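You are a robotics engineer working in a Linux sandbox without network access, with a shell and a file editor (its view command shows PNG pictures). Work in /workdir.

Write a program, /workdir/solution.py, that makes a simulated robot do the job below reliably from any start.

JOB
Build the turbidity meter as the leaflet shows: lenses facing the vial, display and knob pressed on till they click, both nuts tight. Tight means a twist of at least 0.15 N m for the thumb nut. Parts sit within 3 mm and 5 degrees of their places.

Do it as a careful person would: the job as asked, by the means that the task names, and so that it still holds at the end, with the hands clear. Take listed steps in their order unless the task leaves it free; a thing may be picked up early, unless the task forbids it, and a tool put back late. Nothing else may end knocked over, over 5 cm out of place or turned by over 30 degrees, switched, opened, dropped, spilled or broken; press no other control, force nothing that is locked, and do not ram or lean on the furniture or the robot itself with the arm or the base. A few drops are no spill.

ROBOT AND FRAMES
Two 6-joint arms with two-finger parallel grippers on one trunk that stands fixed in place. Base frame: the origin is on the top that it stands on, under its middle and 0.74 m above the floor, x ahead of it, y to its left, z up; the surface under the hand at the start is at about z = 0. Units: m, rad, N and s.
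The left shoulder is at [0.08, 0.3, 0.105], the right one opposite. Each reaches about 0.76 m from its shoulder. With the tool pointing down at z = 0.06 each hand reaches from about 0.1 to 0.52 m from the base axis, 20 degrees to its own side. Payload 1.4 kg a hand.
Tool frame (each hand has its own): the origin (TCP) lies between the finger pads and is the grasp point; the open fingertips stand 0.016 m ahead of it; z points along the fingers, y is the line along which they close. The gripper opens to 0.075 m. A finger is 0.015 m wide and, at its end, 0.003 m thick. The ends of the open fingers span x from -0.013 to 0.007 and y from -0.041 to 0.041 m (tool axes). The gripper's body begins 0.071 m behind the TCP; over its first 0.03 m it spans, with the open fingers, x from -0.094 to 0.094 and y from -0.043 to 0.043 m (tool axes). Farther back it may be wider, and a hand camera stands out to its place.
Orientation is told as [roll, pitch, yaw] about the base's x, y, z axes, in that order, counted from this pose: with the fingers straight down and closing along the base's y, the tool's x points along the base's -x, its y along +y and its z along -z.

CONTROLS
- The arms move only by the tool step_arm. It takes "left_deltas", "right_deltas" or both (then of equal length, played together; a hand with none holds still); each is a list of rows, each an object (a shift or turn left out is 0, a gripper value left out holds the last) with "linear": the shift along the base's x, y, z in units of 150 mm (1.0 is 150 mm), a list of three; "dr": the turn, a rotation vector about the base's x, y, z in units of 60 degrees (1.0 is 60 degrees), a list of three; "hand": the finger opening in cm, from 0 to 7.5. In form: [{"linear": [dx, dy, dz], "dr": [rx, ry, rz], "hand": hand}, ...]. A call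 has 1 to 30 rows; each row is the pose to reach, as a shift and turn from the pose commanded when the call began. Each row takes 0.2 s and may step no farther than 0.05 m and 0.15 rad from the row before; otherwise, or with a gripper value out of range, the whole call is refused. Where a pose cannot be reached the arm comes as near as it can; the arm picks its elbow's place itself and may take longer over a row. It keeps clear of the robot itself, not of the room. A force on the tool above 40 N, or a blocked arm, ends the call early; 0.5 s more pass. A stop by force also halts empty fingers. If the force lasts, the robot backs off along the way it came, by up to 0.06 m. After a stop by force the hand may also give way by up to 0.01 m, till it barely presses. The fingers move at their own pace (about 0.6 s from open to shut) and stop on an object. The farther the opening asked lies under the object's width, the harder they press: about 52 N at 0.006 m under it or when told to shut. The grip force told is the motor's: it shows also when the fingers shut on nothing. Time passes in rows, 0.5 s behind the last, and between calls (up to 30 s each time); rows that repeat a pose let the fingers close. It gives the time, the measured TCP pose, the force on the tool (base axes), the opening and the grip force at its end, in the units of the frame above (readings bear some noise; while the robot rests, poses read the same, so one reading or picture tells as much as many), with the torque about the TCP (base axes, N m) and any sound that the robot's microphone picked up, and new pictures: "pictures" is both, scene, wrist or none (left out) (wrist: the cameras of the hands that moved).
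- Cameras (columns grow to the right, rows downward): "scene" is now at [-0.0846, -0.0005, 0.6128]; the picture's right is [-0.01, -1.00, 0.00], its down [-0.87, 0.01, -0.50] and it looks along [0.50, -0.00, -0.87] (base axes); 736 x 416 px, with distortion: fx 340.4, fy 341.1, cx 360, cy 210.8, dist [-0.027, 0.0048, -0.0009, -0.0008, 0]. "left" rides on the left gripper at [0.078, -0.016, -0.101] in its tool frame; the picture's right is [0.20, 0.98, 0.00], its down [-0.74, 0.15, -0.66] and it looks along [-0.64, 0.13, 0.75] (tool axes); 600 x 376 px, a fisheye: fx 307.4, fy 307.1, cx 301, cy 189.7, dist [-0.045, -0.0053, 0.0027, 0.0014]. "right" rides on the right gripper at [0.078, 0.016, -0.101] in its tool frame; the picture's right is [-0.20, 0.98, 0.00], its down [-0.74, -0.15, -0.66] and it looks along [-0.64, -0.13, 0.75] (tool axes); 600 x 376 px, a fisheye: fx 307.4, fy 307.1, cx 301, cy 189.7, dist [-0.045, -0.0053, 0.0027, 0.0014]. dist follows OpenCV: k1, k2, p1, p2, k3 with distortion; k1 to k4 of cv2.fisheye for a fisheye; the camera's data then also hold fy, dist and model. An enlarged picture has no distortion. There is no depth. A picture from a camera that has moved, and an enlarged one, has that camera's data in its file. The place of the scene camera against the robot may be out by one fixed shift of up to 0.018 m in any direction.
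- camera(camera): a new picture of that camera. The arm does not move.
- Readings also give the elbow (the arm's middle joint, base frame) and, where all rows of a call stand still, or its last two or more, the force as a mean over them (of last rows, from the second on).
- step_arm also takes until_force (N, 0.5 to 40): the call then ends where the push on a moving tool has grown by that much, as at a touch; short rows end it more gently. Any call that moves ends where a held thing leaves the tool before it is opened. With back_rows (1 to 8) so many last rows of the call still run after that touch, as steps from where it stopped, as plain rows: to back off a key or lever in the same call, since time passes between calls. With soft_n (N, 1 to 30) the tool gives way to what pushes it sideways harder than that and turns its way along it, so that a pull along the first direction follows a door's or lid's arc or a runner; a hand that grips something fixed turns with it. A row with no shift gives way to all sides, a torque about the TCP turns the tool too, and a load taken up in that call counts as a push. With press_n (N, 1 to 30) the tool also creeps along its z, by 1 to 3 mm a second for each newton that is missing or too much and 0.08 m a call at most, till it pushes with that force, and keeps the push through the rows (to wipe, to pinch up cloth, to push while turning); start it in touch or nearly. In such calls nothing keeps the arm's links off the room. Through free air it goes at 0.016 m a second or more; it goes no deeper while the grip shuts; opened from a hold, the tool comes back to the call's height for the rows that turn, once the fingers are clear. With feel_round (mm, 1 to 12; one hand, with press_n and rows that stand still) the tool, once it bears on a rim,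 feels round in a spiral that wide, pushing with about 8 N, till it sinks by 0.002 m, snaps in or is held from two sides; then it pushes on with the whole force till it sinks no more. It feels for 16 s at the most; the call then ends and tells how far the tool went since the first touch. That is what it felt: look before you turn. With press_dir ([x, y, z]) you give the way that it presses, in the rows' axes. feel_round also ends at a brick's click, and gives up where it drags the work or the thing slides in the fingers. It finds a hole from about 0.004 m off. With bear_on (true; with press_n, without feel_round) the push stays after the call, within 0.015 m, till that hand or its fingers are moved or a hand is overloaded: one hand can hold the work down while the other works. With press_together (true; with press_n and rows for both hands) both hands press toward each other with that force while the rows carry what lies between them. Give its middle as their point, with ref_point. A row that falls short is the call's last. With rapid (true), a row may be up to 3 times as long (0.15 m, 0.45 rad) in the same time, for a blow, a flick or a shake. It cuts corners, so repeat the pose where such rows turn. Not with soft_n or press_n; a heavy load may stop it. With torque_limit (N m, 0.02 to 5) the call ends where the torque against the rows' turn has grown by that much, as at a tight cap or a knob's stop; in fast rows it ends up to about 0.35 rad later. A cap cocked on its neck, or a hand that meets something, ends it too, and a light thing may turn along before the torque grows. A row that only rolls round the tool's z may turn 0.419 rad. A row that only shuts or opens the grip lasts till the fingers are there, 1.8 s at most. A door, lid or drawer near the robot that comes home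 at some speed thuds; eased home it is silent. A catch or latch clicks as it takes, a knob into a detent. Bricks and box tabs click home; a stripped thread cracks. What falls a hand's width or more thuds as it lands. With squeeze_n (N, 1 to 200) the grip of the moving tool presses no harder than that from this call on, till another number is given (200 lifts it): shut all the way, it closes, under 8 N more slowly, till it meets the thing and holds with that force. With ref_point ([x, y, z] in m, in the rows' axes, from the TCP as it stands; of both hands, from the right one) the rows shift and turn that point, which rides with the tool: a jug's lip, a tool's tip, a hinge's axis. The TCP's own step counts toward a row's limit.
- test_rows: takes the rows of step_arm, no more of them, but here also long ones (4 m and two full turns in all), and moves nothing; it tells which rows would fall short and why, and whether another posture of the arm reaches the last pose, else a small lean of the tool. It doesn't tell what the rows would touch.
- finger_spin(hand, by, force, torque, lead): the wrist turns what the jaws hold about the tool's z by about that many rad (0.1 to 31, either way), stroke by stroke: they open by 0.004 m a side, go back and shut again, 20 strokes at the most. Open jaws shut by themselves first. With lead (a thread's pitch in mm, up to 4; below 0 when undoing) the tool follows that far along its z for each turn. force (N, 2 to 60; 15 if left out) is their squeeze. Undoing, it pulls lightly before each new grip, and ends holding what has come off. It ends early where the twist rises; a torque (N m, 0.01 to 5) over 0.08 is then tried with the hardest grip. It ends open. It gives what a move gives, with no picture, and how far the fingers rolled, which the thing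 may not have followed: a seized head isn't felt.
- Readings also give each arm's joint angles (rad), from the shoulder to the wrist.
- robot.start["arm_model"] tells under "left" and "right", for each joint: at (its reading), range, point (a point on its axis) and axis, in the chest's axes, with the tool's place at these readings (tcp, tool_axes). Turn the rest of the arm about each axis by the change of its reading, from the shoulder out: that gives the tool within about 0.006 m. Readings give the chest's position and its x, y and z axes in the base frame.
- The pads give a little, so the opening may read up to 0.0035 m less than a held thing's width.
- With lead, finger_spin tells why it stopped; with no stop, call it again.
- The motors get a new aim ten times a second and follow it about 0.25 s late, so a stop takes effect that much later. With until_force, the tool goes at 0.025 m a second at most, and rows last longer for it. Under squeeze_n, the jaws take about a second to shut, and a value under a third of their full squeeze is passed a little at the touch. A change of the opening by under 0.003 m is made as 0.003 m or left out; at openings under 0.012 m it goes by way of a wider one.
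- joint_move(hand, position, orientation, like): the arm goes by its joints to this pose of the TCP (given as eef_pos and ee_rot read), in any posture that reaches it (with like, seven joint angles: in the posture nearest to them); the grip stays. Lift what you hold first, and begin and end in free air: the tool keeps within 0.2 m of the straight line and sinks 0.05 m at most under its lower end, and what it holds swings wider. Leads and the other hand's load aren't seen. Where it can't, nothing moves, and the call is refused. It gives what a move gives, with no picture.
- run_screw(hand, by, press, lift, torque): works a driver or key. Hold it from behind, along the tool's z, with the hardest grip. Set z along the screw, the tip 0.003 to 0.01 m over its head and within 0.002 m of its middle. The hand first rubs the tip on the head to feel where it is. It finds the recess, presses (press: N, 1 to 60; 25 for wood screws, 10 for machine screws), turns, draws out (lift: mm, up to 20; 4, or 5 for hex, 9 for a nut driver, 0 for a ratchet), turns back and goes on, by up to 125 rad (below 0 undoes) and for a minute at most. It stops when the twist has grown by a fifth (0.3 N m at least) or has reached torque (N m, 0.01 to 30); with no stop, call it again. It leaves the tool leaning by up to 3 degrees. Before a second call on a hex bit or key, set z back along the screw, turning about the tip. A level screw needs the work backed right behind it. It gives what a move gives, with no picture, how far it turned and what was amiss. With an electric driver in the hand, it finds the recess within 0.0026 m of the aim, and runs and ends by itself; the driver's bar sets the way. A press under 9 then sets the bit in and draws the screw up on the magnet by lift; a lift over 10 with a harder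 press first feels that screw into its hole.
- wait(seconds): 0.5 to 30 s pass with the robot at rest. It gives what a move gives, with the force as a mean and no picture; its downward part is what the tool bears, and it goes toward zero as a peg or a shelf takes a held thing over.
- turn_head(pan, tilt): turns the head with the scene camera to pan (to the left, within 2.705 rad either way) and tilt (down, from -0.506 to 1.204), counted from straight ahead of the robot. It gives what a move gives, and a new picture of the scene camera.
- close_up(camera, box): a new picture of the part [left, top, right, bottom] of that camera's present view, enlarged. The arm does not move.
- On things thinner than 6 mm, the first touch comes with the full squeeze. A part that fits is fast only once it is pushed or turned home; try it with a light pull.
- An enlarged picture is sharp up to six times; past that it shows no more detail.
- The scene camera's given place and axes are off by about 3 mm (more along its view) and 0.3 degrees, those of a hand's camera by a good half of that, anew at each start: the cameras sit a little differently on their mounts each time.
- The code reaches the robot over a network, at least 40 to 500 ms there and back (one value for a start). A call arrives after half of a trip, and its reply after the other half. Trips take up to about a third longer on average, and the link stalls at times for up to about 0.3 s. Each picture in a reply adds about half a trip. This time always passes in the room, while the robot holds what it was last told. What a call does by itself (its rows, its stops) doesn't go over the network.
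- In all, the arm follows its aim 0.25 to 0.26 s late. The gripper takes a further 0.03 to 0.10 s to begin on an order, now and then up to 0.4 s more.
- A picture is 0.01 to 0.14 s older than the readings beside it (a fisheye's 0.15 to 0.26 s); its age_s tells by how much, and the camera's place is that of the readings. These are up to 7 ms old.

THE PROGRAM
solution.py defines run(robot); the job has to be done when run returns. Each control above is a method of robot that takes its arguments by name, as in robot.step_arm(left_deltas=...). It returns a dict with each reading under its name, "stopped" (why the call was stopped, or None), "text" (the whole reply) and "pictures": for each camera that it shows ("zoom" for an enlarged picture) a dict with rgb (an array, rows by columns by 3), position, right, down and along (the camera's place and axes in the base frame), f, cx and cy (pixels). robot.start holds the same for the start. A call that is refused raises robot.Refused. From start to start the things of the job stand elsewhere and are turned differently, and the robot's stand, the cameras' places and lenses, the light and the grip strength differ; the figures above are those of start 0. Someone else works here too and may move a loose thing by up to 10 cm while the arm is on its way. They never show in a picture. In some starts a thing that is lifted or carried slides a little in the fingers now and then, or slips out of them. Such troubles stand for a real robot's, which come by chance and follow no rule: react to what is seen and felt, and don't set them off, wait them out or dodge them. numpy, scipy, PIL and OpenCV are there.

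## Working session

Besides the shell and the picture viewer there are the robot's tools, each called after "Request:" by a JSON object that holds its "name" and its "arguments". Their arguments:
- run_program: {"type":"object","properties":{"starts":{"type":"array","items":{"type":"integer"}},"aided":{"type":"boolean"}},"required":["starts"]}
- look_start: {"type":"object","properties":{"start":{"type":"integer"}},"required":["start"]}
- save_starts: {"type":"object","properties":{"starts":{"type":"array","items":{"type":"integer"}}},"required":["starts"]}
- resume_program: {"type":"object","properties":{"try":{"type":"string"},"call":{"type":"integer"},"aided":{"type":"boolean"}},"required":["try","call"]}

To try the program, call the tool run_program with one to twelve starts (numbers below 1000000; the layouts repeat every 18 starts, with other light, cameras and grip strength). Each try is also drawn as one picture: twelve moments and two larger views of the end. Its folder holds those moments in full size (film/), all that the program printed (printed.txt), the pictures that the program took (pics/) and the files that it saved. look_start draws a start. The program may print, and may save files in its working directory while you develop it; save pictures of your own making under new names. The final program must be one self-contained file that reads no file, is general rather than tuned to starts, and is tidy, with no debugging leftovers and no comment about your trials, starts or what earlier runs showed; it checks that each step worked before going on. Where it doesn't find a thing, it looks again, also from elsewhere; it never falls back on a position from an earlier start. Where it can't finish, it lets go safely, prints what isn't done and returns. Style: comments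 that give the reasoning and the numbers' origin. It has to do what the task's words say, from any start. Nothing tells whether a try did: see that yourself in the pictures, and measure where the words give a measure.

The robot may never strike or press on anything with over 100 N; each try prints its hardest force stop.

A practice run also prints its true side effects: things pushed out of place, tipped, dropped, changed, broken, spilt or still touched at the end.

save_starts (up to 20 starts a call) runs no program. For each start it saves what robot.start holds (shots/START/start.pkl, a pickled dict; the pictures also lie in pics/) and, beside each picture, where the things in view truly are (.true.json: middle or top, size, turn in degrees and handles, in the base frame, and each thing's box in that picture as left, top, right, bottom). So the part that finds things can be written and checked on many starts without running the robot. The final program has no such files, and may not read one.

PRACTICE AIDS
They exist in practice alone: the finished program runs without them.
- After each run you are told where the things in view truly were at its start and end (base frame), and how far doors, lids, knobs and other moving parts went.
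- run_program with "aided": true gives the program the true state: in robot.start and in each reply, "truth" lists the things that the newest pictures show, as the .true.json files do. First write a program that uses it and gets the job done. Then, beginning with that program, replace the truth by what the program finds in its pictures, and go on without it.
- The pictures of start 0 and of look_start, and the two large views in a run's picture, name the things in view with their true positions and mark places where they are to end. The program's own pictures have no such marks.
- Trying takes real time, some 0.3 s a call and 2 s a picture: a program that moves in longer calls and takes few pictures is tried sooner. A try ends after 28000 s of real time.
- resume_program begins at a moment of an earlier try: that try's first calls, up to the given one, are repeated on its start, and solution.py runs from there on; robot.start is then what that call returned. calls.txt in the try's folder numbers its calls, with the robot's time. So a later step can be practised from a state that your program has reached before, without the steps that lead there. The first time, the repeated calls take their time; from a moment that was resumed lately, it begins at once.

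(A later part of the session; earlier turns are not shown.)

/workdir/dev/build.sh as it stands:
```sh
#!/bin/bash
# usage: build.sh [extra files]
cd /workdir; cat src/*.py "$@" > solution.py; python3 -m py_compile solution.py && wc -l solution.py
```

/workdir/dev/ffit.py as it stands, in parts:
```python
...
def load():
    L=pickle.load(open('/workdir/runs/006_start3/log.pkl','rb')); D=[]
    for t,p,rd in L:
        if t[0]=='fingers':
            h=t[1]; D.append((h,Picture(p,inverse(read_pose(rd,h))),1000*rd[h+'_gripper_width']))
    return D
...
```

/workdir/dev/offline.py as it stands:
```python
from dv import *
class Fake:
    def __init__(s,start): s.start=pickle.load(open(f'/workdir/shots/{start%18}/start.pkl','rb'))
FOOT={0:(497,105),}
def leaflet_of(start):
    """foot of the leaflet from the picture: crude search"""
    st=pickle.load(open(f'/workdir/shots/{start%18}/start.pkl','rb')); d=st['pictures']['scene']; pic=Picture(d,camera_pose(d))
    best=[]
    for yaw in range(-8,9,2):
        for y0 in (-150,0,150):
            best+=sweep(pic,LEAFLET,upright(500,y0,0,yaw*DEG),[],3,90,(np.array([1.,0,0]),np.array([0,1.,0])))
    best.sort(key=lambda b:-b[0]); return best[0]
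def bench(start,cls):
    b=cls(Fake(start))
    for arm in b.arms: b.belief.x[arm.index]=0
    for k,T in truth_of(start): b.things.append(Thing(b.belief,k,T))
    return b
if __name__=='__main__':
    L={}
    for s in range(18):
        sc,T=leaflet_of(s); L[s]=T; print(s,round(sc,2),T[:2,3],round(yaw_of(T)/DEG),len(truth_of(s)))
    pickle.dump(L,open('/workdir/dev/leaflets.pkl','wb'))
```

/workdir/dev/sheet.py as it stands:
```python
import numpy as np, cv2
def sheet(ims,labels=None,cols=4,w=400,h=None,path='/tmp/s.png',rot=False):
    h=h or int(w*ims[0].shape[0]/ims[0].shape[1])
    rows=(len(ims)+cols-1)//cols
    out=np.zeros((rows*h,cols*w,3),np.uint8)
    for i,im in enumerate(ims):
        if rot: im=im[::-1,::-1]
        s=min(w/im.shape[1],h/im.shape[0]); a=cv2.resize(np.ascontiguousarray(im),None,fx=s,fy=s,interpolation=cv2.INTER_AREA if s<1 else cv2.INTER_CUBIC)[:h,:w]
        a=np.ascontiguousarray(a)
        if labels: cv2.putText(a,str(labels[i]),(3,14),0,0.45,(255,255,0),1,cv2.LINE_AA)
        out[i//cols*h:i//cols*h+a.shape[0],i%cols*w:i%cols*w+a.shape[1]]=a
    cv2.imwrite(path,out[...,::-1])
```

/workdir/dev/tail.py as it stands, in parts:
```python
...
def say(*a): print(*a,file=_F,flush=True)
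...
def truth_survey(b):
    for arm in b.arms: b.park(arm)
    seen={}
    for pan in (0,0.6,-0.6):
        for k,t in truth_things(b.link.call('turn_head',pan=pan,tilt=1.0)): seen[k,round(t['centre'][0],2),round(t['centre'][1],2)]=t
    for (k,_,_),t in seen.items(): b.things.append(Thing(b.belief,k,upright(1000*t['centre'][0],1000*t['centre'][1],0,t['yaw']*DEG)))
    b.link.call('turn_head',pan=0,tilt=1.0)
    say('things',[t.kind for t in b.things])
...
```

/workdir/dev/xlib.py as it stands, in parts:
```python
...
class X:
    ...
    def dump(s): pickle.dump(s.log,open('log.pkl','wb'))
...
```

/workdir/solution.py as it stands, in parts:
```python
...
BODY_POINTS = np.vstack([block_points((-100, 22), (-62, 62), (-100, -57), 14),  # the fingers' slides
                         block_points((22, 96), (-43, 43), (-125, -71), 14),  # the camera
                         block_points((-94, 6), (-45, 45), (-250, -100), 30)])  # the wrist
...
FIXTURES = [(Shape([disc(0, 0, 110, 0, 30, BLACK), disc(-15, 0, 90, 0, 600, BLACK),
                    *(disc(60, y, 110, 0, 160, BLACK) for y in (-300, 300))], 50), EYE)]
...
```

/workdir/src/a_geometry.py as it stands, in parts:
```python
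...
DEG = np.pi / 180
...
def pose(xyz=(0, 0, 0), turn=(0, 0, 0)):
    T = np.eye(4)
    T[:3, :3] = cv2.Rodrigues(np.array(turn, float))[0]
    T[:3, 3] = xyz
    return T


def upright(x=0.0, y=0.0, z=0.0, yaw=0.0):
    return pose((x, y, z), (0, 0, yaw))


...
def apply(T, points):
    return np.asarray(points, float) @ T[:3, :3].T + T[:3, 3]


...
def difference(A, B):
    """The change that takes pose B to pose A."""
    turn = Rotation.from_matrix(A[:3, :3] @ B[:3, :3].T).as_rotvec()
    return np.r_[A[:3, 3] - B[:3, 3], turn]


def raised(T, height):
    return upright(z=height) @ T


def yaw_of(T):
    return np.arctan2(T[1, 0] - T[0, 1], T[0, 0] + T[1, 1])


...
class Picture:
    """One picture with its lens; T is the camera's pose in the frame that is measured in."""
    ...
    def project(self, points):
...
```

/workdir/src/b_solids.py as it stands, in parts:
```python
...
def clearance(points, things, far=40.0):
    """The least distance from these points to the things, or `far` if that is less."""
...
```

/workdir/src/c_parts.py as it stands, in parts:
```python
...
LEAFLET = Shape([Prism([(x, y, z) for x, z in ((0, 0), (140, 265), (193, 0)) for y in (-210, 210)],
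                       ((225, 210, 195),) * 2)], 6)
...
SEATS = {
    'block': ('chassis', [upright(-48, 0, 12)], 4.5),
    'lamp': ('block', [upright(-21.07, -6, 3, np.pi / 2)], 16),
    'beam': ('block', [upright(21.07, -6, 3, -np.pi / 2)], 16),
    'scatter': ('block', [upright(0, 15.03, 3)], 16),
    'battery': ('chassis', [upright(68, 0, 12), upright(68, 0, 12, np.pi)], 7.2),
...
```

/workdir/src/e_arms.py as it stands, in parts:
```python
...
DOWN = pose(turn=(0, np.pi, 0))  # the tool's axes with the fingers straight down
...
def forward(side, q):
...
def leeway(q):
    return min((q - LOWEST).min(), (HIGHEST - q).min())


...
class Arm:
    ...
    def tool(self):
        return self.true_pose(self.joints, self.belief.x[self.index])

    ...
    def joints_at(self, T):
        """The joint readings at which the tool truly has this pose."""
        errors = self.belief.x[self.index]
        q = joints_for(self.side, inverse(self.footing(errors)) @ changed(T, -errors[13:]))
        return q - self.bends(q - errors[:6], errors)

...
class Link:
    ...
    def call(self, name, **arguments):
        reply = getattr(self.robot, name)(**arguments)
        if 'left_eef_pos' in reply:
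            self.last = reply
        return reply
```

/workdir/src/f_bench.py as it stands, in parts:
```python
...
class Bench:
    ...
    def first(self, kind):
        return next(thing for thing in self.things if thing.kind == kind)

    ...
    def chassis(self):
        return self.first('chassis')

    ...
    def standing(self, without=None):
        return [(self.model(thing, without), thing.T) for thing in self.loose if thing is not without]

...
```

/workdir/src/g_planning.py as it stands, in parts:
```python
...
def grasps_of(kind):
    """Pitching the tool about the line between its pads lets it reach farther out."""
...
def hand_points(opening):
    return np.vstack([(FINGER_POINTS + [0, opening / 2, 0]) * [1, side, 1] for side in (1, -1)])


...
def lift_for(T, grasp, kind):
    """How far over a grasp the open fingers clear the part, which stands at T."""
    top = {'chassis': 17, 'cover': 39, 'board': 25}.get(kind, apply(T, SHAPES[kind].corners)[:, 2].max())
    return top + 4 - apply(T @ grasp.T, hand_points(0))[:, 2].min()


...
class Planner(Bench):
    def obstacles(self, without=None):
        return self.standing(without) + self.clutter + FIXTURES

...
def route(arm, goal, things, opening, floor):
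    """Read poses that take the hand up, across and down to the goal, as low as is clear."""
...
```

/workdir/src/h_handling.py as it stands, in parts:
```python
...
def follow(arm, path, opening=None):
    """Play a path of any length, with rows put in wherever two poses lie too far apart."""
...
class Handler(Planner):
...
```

```bash
cd /workdir && cat > dev/why.py <<'E'
from offline import *
L=pickle.load(open('/workdir/dev/leaflets.pkl','rb'))
def why(s,k):
    b=bench(s,Planner); b.clutter=[(LEAFLET,L[s])]; t=b.first(k); print(s,k,t.T[:2,3],yaw_of(t.T)/DEG)
    rows=[]
    for arm in b.arms:
        for g in grasps_of(k):
            T=t.T@g.T; q=arm.joints_at(T); q2=arm.joints_at(raised(T,lift_for(t.T,g,k))); sl=min(leeway(q),leeway(q2))
            if sl>-0.12:
                tips,body=apply(T,hand_points(g.opening)),apply(T,BODY_POINTS)
                rows.append((sl,arm.side,g.width,g.pitch,q,clearance(tips,b.standing(t)),clearance(body,b.standing(t)),clearance(body,FIXTURES),round(body[:,2].min())))
    rows.sort(key=lambda r:-r[0])
    for r in rows[:8]: print('  ',round(r[0],2),*r[1:5],np.array(r[5:]))
why(2,'block'); why(10,'knob')
for s in (1,9):
    b=bench(s,Planner)
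    for seat in SEATS['nut'][1]:
        print(s,(b.chassis.T@seat)[:3,3])
        g=grasps_of('nut')[0]
        for arm in b.arms:
            for yaw in range(0,360,30):
                T=b.chassis.T@seat@upright(yaw=yaw*DEG)@g.T; q=arm.joints_at(T)
                if leeway(q)>-0.05 and seat[0,3]>0: print('   ',arm.side,q,clearance(apply(T,BODY_POINTS),FIXTURES))
print(b.link.robot.start['arm_model']['left'])
E
cd dev && python3 why.py
```

```text
2 block [173. 249.] 110.0
   0.43 right 46 28 [1.32 0.98 0.8  0.94 0.27 0.54] [40.  0.  0. 41.]
   0.33 left 46 20 [-0.79 -0.    2.37  1.09  0.15 -0.41] [24.29  0.    0.   43.  ]
   0.33 left 58 20 [-0.07  0.    2.37  1.09 -0.14  0.4 ] [40. 40.  0. 43.]
   0.27 left 46 28 [-0.82  0.15  2.3   1.15  0.18 -0.36] [19.21  0.    7.54 27.  ]
   0.27 left 58 28 [-0.04  0.15  2.3   1.15 -0.18  0.34] [40.   27.01  7.51 27.  ]
   0.24 left 58 10 [-0.14 -0.19  2.46  1.03 -0.08  0.48] [40. 40.  0. 63.]
   0.24 left 46 10 [-0.72 -0.19  2.46  1.03  0.08 -0.5 ] [33.12  4.38  0.   63.  ]
   0.16 left 58 0 [-0.23 -0.38  2.54  0.98  0.    0.58] [40. 40.  0. 80.]
10 knob [ 127. -257.] 72.0
   0.6 left 18.5 28 [-1.44  0.91  0.96  0.79 -0.04 -0.08] [40.   25.63  0.   38.  ]
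   0.57 left 18.5 28 [-1.47  0.92  0.93  0.82  0.13  0.26] [40.   22.29  0.   38.  ]
   0.5 left 18.5 28 [-1.41  0.95  0.87  0.87 -0.21 -0.42] [40.   22.38  0.   38.  ]
   0.38 left 18.5 28 [-1.5   1.    0.77  0.97  0.29  0.61] [40.   25.88  0.   38.  ]
   0.26 right 18.5 28 [ 0.35  0.07  2.41  1.14  0.07 -0.12] [14.25  9.34  0.   23.  ]
   0.26 right 18.5 28 [ 0.78  0.07  2.41  1.15 -0.06  0.12] [39.94 17.32  0.   23.  ]
   0.26 right 18.5 28 [ 0.56  0.08  2.4   1.15  0.   -0.  ] [30.7  17.96  0.   23.  ]
   0.25 right 18.5 28 [ 0.99  0.03  2.45  1.13 -0.12  0.23] [40.   13.91  0.   23.  ]
1 [259.32  70.09  51.  ]
1 [78.68 47.91 51.  ]
    left [-1.67 -0.03  2.06  1.11 -0.   -1.35] 0.0
    left [-1.63  0.05  1.98  1.11 -0.   -0.87] 0.0
    left [-1.57  0.1   1.93  1.11 -0.   -0.41] 0.0
    left [-1.49  0.12  1.91  1.12  0.    0.04] 0.0
    left [-1.41  0.09  1.94  1.11  0.    0.49] 0.0
    left [-1.35  0.04  2.    1.11  0.    0.95] 0.0
    left [-1.32 -0.04  2.08  1.11  0.    1.45] 0.0
    left [-1.34 -0.13  2.16  1.12  0.    1.98] 0.0
    left [-1.66 -0.12  2.14  1.12 -0.   -1.88] 0.0
    right [1.64 0.29 1.7  1.15 0.   1.62] 0.0
    right [ 1.39  0.26  1.74  1.14 -0.   -1.8 ] 0.0
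    right [ 1.4   0.35  1.62  1.17 -0.   -1.27] 0.0
    right [ 1.43  0.42  1.52  1.2  -0.   -0.78] 0.0
    right [ 1.48  0.47  1.45  1.22 -0.   -0.31] 0.0
    right [1.54 0.48 1.44 1.23 0.   0.16] 0.0
    right [1.59 0.44 1.49 1.21 0.   0.63] 0.0
    right [1.63 0.37 1.59 1.18 0.   1.11] 0.0
9 [247.65  89.93  51.  ]
9 [66.35 74.07 51.  ]
    left [-1.73 -0.13  2.15  1.12 -0.   -1.32] 0.0
    left [-1.69 -0.05  2.08  1.11 -0.   -0.84] 0.0
    left [-1.62  0.    2.03  1.11 -0.   -0.39] 0.0
    left [-1.53  0.01  2.02  1.11  0.    0.05] 0.0
    left [-1.45 -0.01  2.04  1.11  0.    0.49] 2.3481290712078717
    left [-1.38 -0.07  2.1   1.11  0.    0.95] 0.0
    left [-1.35 -0.15  2.17  1.12  0.    1.44] 0.0
    left [-1.36 -0.24  2.24  1.14  0.    1.97] 0.0
    left [-1.73 -0.22  2.23  1.13 -0.   -1.85] 0.0
    right [1.67 0.4  1.55 1.19 0.   1.56] 0.0
    right [ 1.44  0.35  1.62  1.17 -0.   -1.88] 0.0
    right [ 1.44  0.43  1.5   1.21 -0.   -1.35] 0.0
    right [ 1.47  0.52  1.38  1.25 -0.   -0.85] 0.0
    right [ 1.51  0.57  1.29  1.28 -0.   -0.38] 0.0
    right [1.56 0.59 1.27 1.28 0.   0.09] 0.0
    right [1.62 0.55 1.32 1.27 0.   0.56] 2.4472861924637215
    right [1.66 0.49 1.43 1.23 0.   1.05] 0.0
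{'at': [0.00646, 0.44995, 0.0, 1.33186, 1.39923, 1.56661, 0.00855], 'range': [[-2.58309, 3.01942], [-1.53589, 2.05949], [0.0, 0.0], [0.03491, 3.05433], [-1.53589, 1.53589], [0.03491, 3.10669], [-2.05949, 2.05949]], 'point': [[0.06, 0.3, -0.0409], [0.08, 0.2998, 0.0], [0.08, 0.2998, 0.0], [0.1948, 0.2991, 0.2378], [0.447, 0.2975, 0.2451], [0.4835, 0.2972, 0.1696], [0.4426, 0.2974, 0.1359]], 'axis': [[0.0, 0.0, -1.0], [0.0065, 1.0, 0.0], [0.0, 0.0, 0.0], [0.0065, 1.0, 0.0], [0.0065, 1.0, 0.0], [0.9992, -0.0065, -0.0395], [0.0395, 0.0039, 0.9992]], 'slides': [False, False, False, False, False, False, False], 'tcp': [0.3935, 0.2968, 0.0067], 'tool_axes': [[-0.9992, -0.0021, 0.0395], [-0.0023, 1.0, -0.0038], [-0.0395, -0.0039, -0.9992]]}
```

```bash
cd /workdir && ls runs/010_start8 | grep -v fit | head; ls runs/010_start8/film
```

```text
calls.txt
film
film.png
log.txt
pics
printed.txt
solution.py
00_0s.png
01_19s.png
02_30s.png
03_55s.png
04_92s.png
05_113s.png
06_150s.png
07_193s.png
08_245s.png
09_311s.png
10_374s.png
11_444s.png
```

View /workdir/runs/010_start8/film.png

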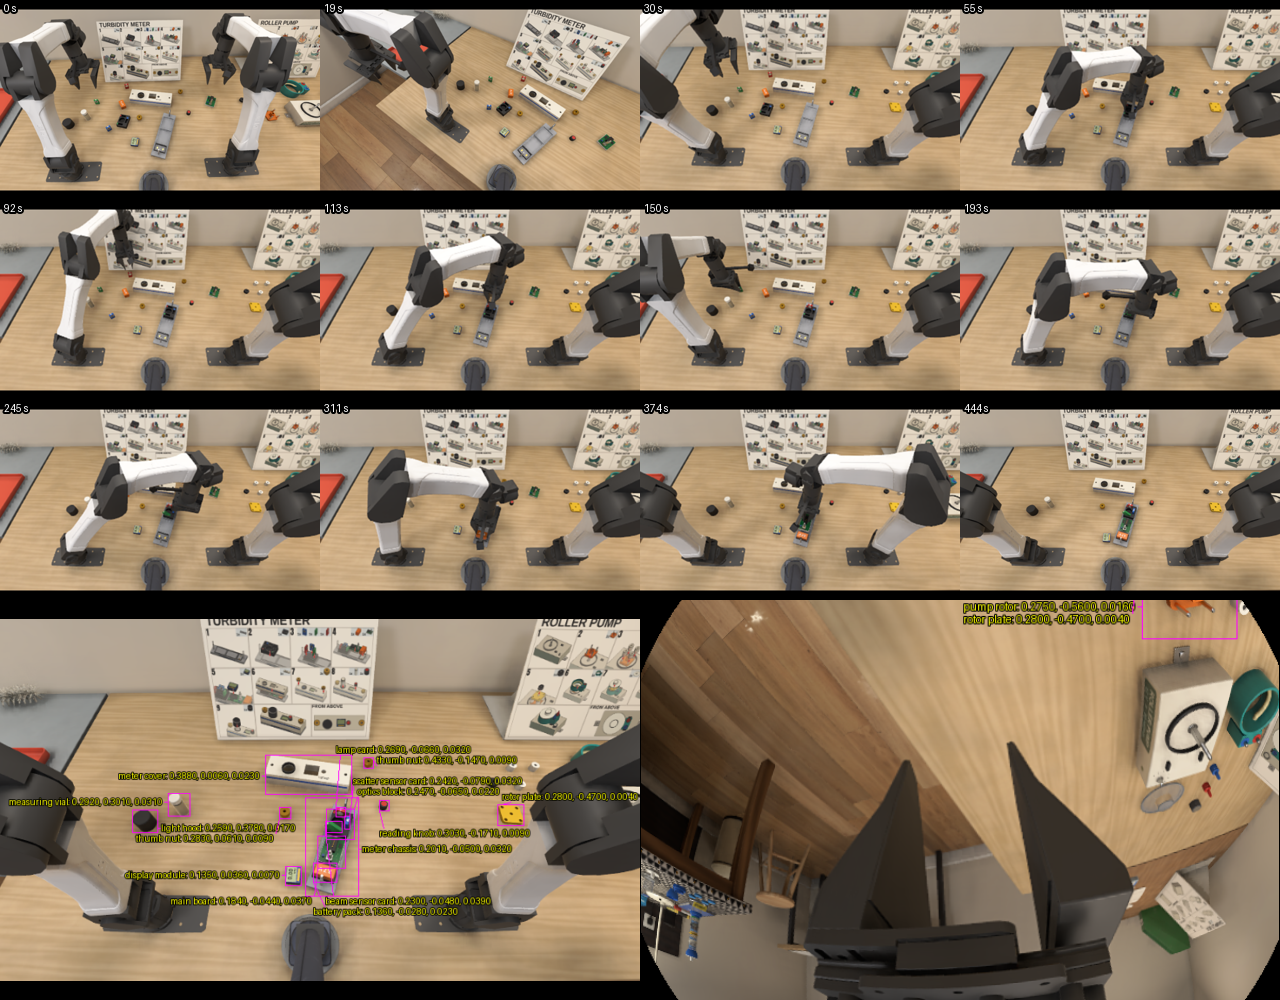

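```bash
cd /workdir && cat > dev/e4.py <<'E'
def run(robot):
    b=Handler(robot); _LINK[0]=b.link; truth_survey(b); L,R=b.arms; out={'pics':[],'tests':[]}
    def shot(tag):
        d=b.link.call('camera',camera='left')['pictures']['left']; out['pics'].append((tag,d,L.tool@L.lens.T,R.tool,R.opening))
    def to(arm,T): follow(arm,route(arm,T,b.obstacles(),75,130))
    def test(arm,T):
        st=difference(forward(arm.side,arm.joints_at(T)),arm.read)
        try: r=robot.test_rows(**{arm.side+'_deltas':[{'linear':(st[:3]/150).tolist(),'dr':(st[3:]/(60*DEG)).tolist()}]})
        except robot.Refused as e: r={'text':'REFUSED '+str(e)}
        return r
    to(L,upright(200,50,150,-90*DEG)@DOWN)
    first=True
    for yaw in (-180,-135,-90,-45,0):
        for x,y in ((120,0),(100,0),(80,0),(60,0),(80,50),(60,50),(60,75),(40,75)):
            T=upright(x,y,75,yaw*DEG)@DOWN; r=test(L,T); out['tests'].append((T,r['text']))
            if first: say({k:v for k,v in r.items()}); first=False
            say('post',yaw,x,y,round(leeway(L.joints_at(T)),2),r['text'][:200].replace('\n',' | '))
    to(L,upright(230,220,150,-20*DEG)@DOWN)
    for yaw in (-110,-70,-30,10,50):
        for r_ in (150,125,100,80):
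            T=upright(60+r_*np.cos(0.5),300-r_*np.sin(0.5),22,yaw*DEG)@DOWN; r=test(L,T); out['tests'].append((T,r['text']))
            say('foot',yaw,r_,round(leeway(L.joints_at(T)),2),r['text'][:200].replace('\n',' | '))
    to(L,upright(120,60,140,-120*DEG)@pose(turn=(0,-40*DEG,0))@DOWN) if 0 else None
    to(L,upright(170,130,150,-135*DEG)@pose(turn=(0,-35*DEG,0))@DOWN); shot('post')
    to(L,upright(200,-60,150,-110*DEG)@pose(turn=(0,-35*DEG,0))@DOWN); shot('foot')
    to(L,upright(300,120,150,-90*DEG)@pose(turn=(0,-50*DEG,0))@DOWN)
    for yaw in (0,90,150):
        to(R,upright(300,-170,110,yaw*DEG)@DOWN); shot('hand')
    pickle.dump(out,open('out.pkl','wb'))
E
dev/build.sh dev/tail.py dev/e4.py
```

```text
1352 solution.py
```

Request:
{"name": "run_program", "arguments": {"starts": [8], "aided": true}}

```text
start 8: the program ran to its end; ended at 93 s after 84 calls; force stops 0; side effects: none; picture: runs/011_start8/film.png
truly, at the start (base frame, m): meter chassis middle [0.201, -0.05, 0.032], turned 162.0 degrees; optics block middle [0.267, 0.132, 0.01], turned 166.0 degrees; lamp card middle [0.475, 0.135, 0.017], turned -76.0 degrees; beam sensor card middle [0.377, 0.275, 0.017], turned -88.0 degrees; scatter sensor card middle [0.23, 0.192, 0.017], turned -56.0 degrees; main board middle [0.368, -0.294, 0.025], turned 154.0 degrees; battery pack middle [0.36, 0.147, 0.011], turned -64.0 degrees; meter cover middle [0.388, 0.006, 0.023], turned -100.0 degrees; measuring vial middle [0.292, 0.301, 0.031], turned -11.0 degrees; light hood middle [0.259, 0.378, 0.017], turned 137.0 degrees; display module middle [0.169, 0.076, 0.007], turned -9.0 degrees; thumb nut middle [0.283, 0.061, 0.009], turned 139.0 degrees; thumb nut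 middle [0.433, -0.147, 0.009], turned 131.0 degrees; reading knob middle [0.303, -0.171, 0.009], turned 5.0 degrees; knurled rotor nut middle [0.37, -0.455, 0.007], turned 90.0 degrees; rotor plate middle [0.28, -0.47, 0.004], turned -95.0 degrees
truly, at the end (base frame, m): meter chassis middle [0.201, -0.05, 0.032], turned 162.0 degrees; optics block middle [0.267, 0.132, 0.01], turned 166.0 degrees; lamp card middle [0.475, 0.135, 0.017], turned -76.0 degrees; beam sensor card middle [0.377, 0.275, 0.017], turned -88.0 degrees; scatter sensor card middle [0.23, 0.192, 0.017], turned -56.0 degrees; main board middle [0.368, -0.294, 0.025], turned 154.0 degrees; battery pack middle [0.36, 0.147, 0.011], turned -64.0 degrees; meter cover middle [0.388, 0.006, 0.023], turned -100.0 degrees; measuring vial middle [0.292, 0.301, 0.031], turned -11.0 degrees; light hood middle [0.259, 0.378, 0.017], turned 137.0 degrees; display module middle [0.169, 0.076, 0.007], turned -9.0 degrees; thumb nut middle [0.283, 0.061, 0.009], turned 139.0 degrees; thumb nut middle [0.433, -0.147, 0.009], turned 131.0 degrees; reading knob middle [0.303, -0.171, 0.009], turned 5.0 degrees; knurled rotor nut middle [0.37, -0.455, 0.007], turned 90.0 degrees; rotor plate middle [0.28, -0.47, 0.004], turned -95.0 degrees
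```

```bash
cd /workdir && grep -vE "^#|TEXT|KEYS" runs/011_start8/log.txt | cut -c1-170 | head -70; cat > dev/hand.py <<'E'
from dv import *
out=pickle.load(open('/workdir/runs/011_start8/out.pkl','rb')); ims=[]
for tag,d,C,R,op in out['pics']:
    pic=Picture(d,C); im=(255*(pic.rgb/255.)**0.6).astype(np.uint8)
    if tag=='hand': pts=apply(R,np.vstack([BODY_POINTS,hand_points(op)]))
    else: pts=np.vstack([apply(T,s.samples[:,:3]) for s,T in FIXTURES])
    for p in pic.project(pts): cv2.circle(im,tuple((p*16).astype(int)),10,(0,255,0),-1,cv2.LINE_AA,4)
    ims.append(im)
sheet(ims,cols=2,w=750,rot=True)
E
cd dev; python3 hand.py
```

```text
things ['chassis', 'block', 'lamp', 'beam', 'scatter', 'board', 'battery', 'cover', 'vial', 'hood', 'display', 'nut', 'nut', 'knob']
{'stopped': None, 'text': 'every row is in reach', 'every row is in reach': '', 'truth': [{'name': 'meter chassis', 'centre': [0.201, -0.05, 0.032], 'size': [0.204, 0.06,
post -180 120 0 0.36 every row is in reach
post -180 100 0 0.36 left hand would fall short: row 1 (row 1: the arm would meet the robot's body; short by 0.004 m and 0.035 rad; no clear posture reaches the last pose
post -180 80 0 0.36 left hand would fall short: row 1 (row 1: the arm would meet the robot's body; short by 0.027 m and 0.279 rad; no clear posture reaches the last pose 
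post -180 60 0 0.36 left hand would fall short: row 1 (row 1: the arm would meet the robot's body; short by 0.055 m and 0.524 rad; no clear posture reaches the last pose 
post -180 80 50 0.37 left hand would fall short: row 1 (row 1: the arm would meet the robot's body; short by 0.015 m and 0.175 rad; no clear posture reaches the last pose
post -180 60 50 0.37 left hand would fall short: row 1 (row 1: the arm would meet the robot's body; short by 0.028 m and 0.279 rad; no clear posture reaches the last pose
post -180 60 75 0.36 left hand would fall short: row 1 (row 1: the arm would meet the robot's body; short by 0.03 m and 0.297 rad; no clear posture reaches the last pose 
post -180 40 75 0.36 left hand would fall short: row 1 (row 1: the arm would meet the robot's body; short by 0.043 m and 0.367 rad; no clear posture reaches the last pose
post -135 120 0 0.34 every row is in reach
post -135 100 0 0.34 left hand would fall short: row 1 (row 1: the arm would meet the robot's body; short by 0.004 m and 0.017 rad; no clear posture reaches the last pose
post -135 80 0 0.34 left hand would fall short: row 1 (row 1: the arm would meet the robot's body; short by 0.021 m and 0.105 rad; no clear posture reaches the last pose 
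post -135 60 0 0.34 left hand would fall short: row 1 (row 1: the arm would meet the robot's body; short by 0.039 m and 0.192 rad; no clear posture reaches the last pose 
post -135 80 50 0.37 left hand would fall short: row 1 (row 1: the arm would meet the robot's body; short by 0.035 m and 0.192 rad; no clear posture reaches the last pose
post -135 60 50 0.37 left hand would fall short: row 1 (row 1: the arm would meet the robot's body; short by 0.051 m and 0.262 rad; no clear posture reaches the last pose
post -135 60 75 0.37 left hand would fall short: row 1 (row 1: the arm would meet the robot's body; short by 0.033 m and 0.175 rad; no clear posture reaches the last pose
post -135 40 75 0.37 left hand would fall short: row 1 (row 1: the arm would meet the robot's body; short by 0.062 m and 0.279 rad; no clear posture reaches the last pose
post -90 120 0 0.32 every row is in reach
post -90 100 0 0.32 every row is in reach
post -90 80 0 0.33 left hand would fall short: row 1 (row 1: the arm would meet the robot's body; short by 0.005 m and 0.0 rad; no clear posture reaches the last pose fro
post -90 60 0 0.33 left hand would fall short: row 1 (row 1: the arm would meet the robot's body; short by 0.025 m and 0.0 rad; no clear posture reaches the last pose fro
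post -90 80 50 0.37 every row is in reach
post -90 60 50 0.37 left hand would fall short: row 1 (row 1: the arm would meet the robot's body; short by 0.016 m and 0.0 rad; no clear posture reaches the last pose fr
post -90 60 75 0.37 left hand would fall short: row 1 (row 1: the arm would meet the robot's body; short by 0.014 m and 0.0 rad; no clear posture reaches the last pose fr
post -90 40 75 0.37 left hand would fall short: row 1 (row 1: the arm would meet the robot's body; short by 0.033 m and 0.0 rad; no clear posture reaches the last pose fr
post -45 120 0 0.33 every row is in reach
post -45 100 0 0.33 every row is in reach
post -45 80 0 0.34 every row is in reach
post -45 60 0 0.34 every row is in reach
post -45 80 50 0.37 every row is in reach
post -45 60 50 0.37 left hand would fall short: row 1 (row 1: the arm would meet the robot's body; short by 0.01 m and 0.052 rad; no clear posture reaches the last pose f
post -45 60 75 0.37 every row is in reach
post -45 40 75 0.37 left hand would fall short: row 1 (row 1: the arm would meet the robot's body; short by 0.011 m and 0.052 rad; no clear posture reaches the last pose 
post 0 120 0 0.35 every row is in reach
post 0 100 0 0.36 every row is in reach
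post 0 80 0 0.36 left hand would fall short: row 1 (row 1: the arm would meet the robot's body; short by 0.015 m and 0.157 rad; no clear posture reaches the last pose fro
post 0 60 0 0.36 left hand would fall short: row 1 (row 1: the arm would meet the robot's body; short by 0.031 m and 0.297 rad; no clear posture reaches the last pose fro
post 0 80 50 0.37 every row is in reach
post 0 60 50 0.37 left hand would fall short: row 1 (row 1: the arm would meet the robot's body; short by 0.004 m and 0.035 rad; no clear posture reaches the last pose fr
post 0 60 75 0.36 every row is in reach
post 0 40 75 0.36 every row is in reach
foot -110 150 0.17 every row is in reach
foot -110 125 0.11 left hand would fall short: row 1 (row 1: the arm would meet the robot's body; short by 0.006 m and 0.07 rad; no clear posture reaches the last pose fr
foot -110 100 0.05 left hand would fall short: row 1 (row 1: the arm would meet the robot's body; short by 0.037 m and 0.367 rad; no clear posture reaches the last pose f
foot -110 80 0.02 left hand would fall short: row 1 (row 1: the arm would meet the robot's body; short by 0.051 m and 0.489 rad; no clear posture reaches the last pose fr
foot -70 150 0.24 every row is in reach
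foot -70 125 0.16 left hand would fall short: row 1 (row 1: the arm would meet the robot's body; short by 0.042 m and 0.244 rad; no clear posture reaches the last pose fr
foot -70 100 0.1 left hand would fall short: row 1 (row 1: the arm would meet the robot's body; short by 0.059 m and 0.332 rad; no clear posture reaches the last pose fro
foot -70 80 0.05 left hand would fall short: row 1 (row 1: the arm would meet the robot's body; short by 0.072 m and 0.367 rad; no clear posture reaches the last pose fro
foot -30 150 0.26 left hand would fall short: row 1 (row 1: the arm would meet the robot's body; short by 0.024 m and 0.035 rad; no clear posture reaches the last pose fr
foot -30 125 0.19 left hand would fall short: row 1 (row 1: the arm would meet the robot's body; short by 0.045 m and 0.052 rad; no clear posture reaches the last pose fr
foot -30 100 0.12 left hand would fall short: row 1 (row 1: the arm would meet the robot's body; short by 0.061 m and 0.052 rad; no clear posture reaches the last pose fr
foot -30 80 0.07 left hand would fall short: row 1 (row 1: the arm would meet the robot's body; short by 0.074 m and 0.07 rad; no clear posture reaches the last pose from
foot 10 150 0.24 every row is in reach
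foot 10 125 0.17 every row is in reach
foot 10 100 0.1 every row is in reach
foot 10 80 0.06 left hand would fall short: row 1 (row 1: the arm would meet the robot's body; short by 0.016 m and 0.052 rad; no clear posture reaches the last pose from
foot 50 150 0.17 every row is in reach
foot 50 125 0.11 left hand would fall short: row 1 (row 1: the arm would meet the robot's body; short by 0.01 m and 0.087 rad; no clear posture reaches the last pose from
foot 50 100 0.05 left hand would fall short: row 1 (row 1: the arm would meet the robot's body; short by 0.037 m and 0.297 rad; no clear posture reaches the last pose fro
foot 50 80 0.02 left hand would fall short: row 1 (row 1: the arm would meet the robot's body; short by 0.051 m and 0.384 rad; no clear posture reaches the last pose from
```

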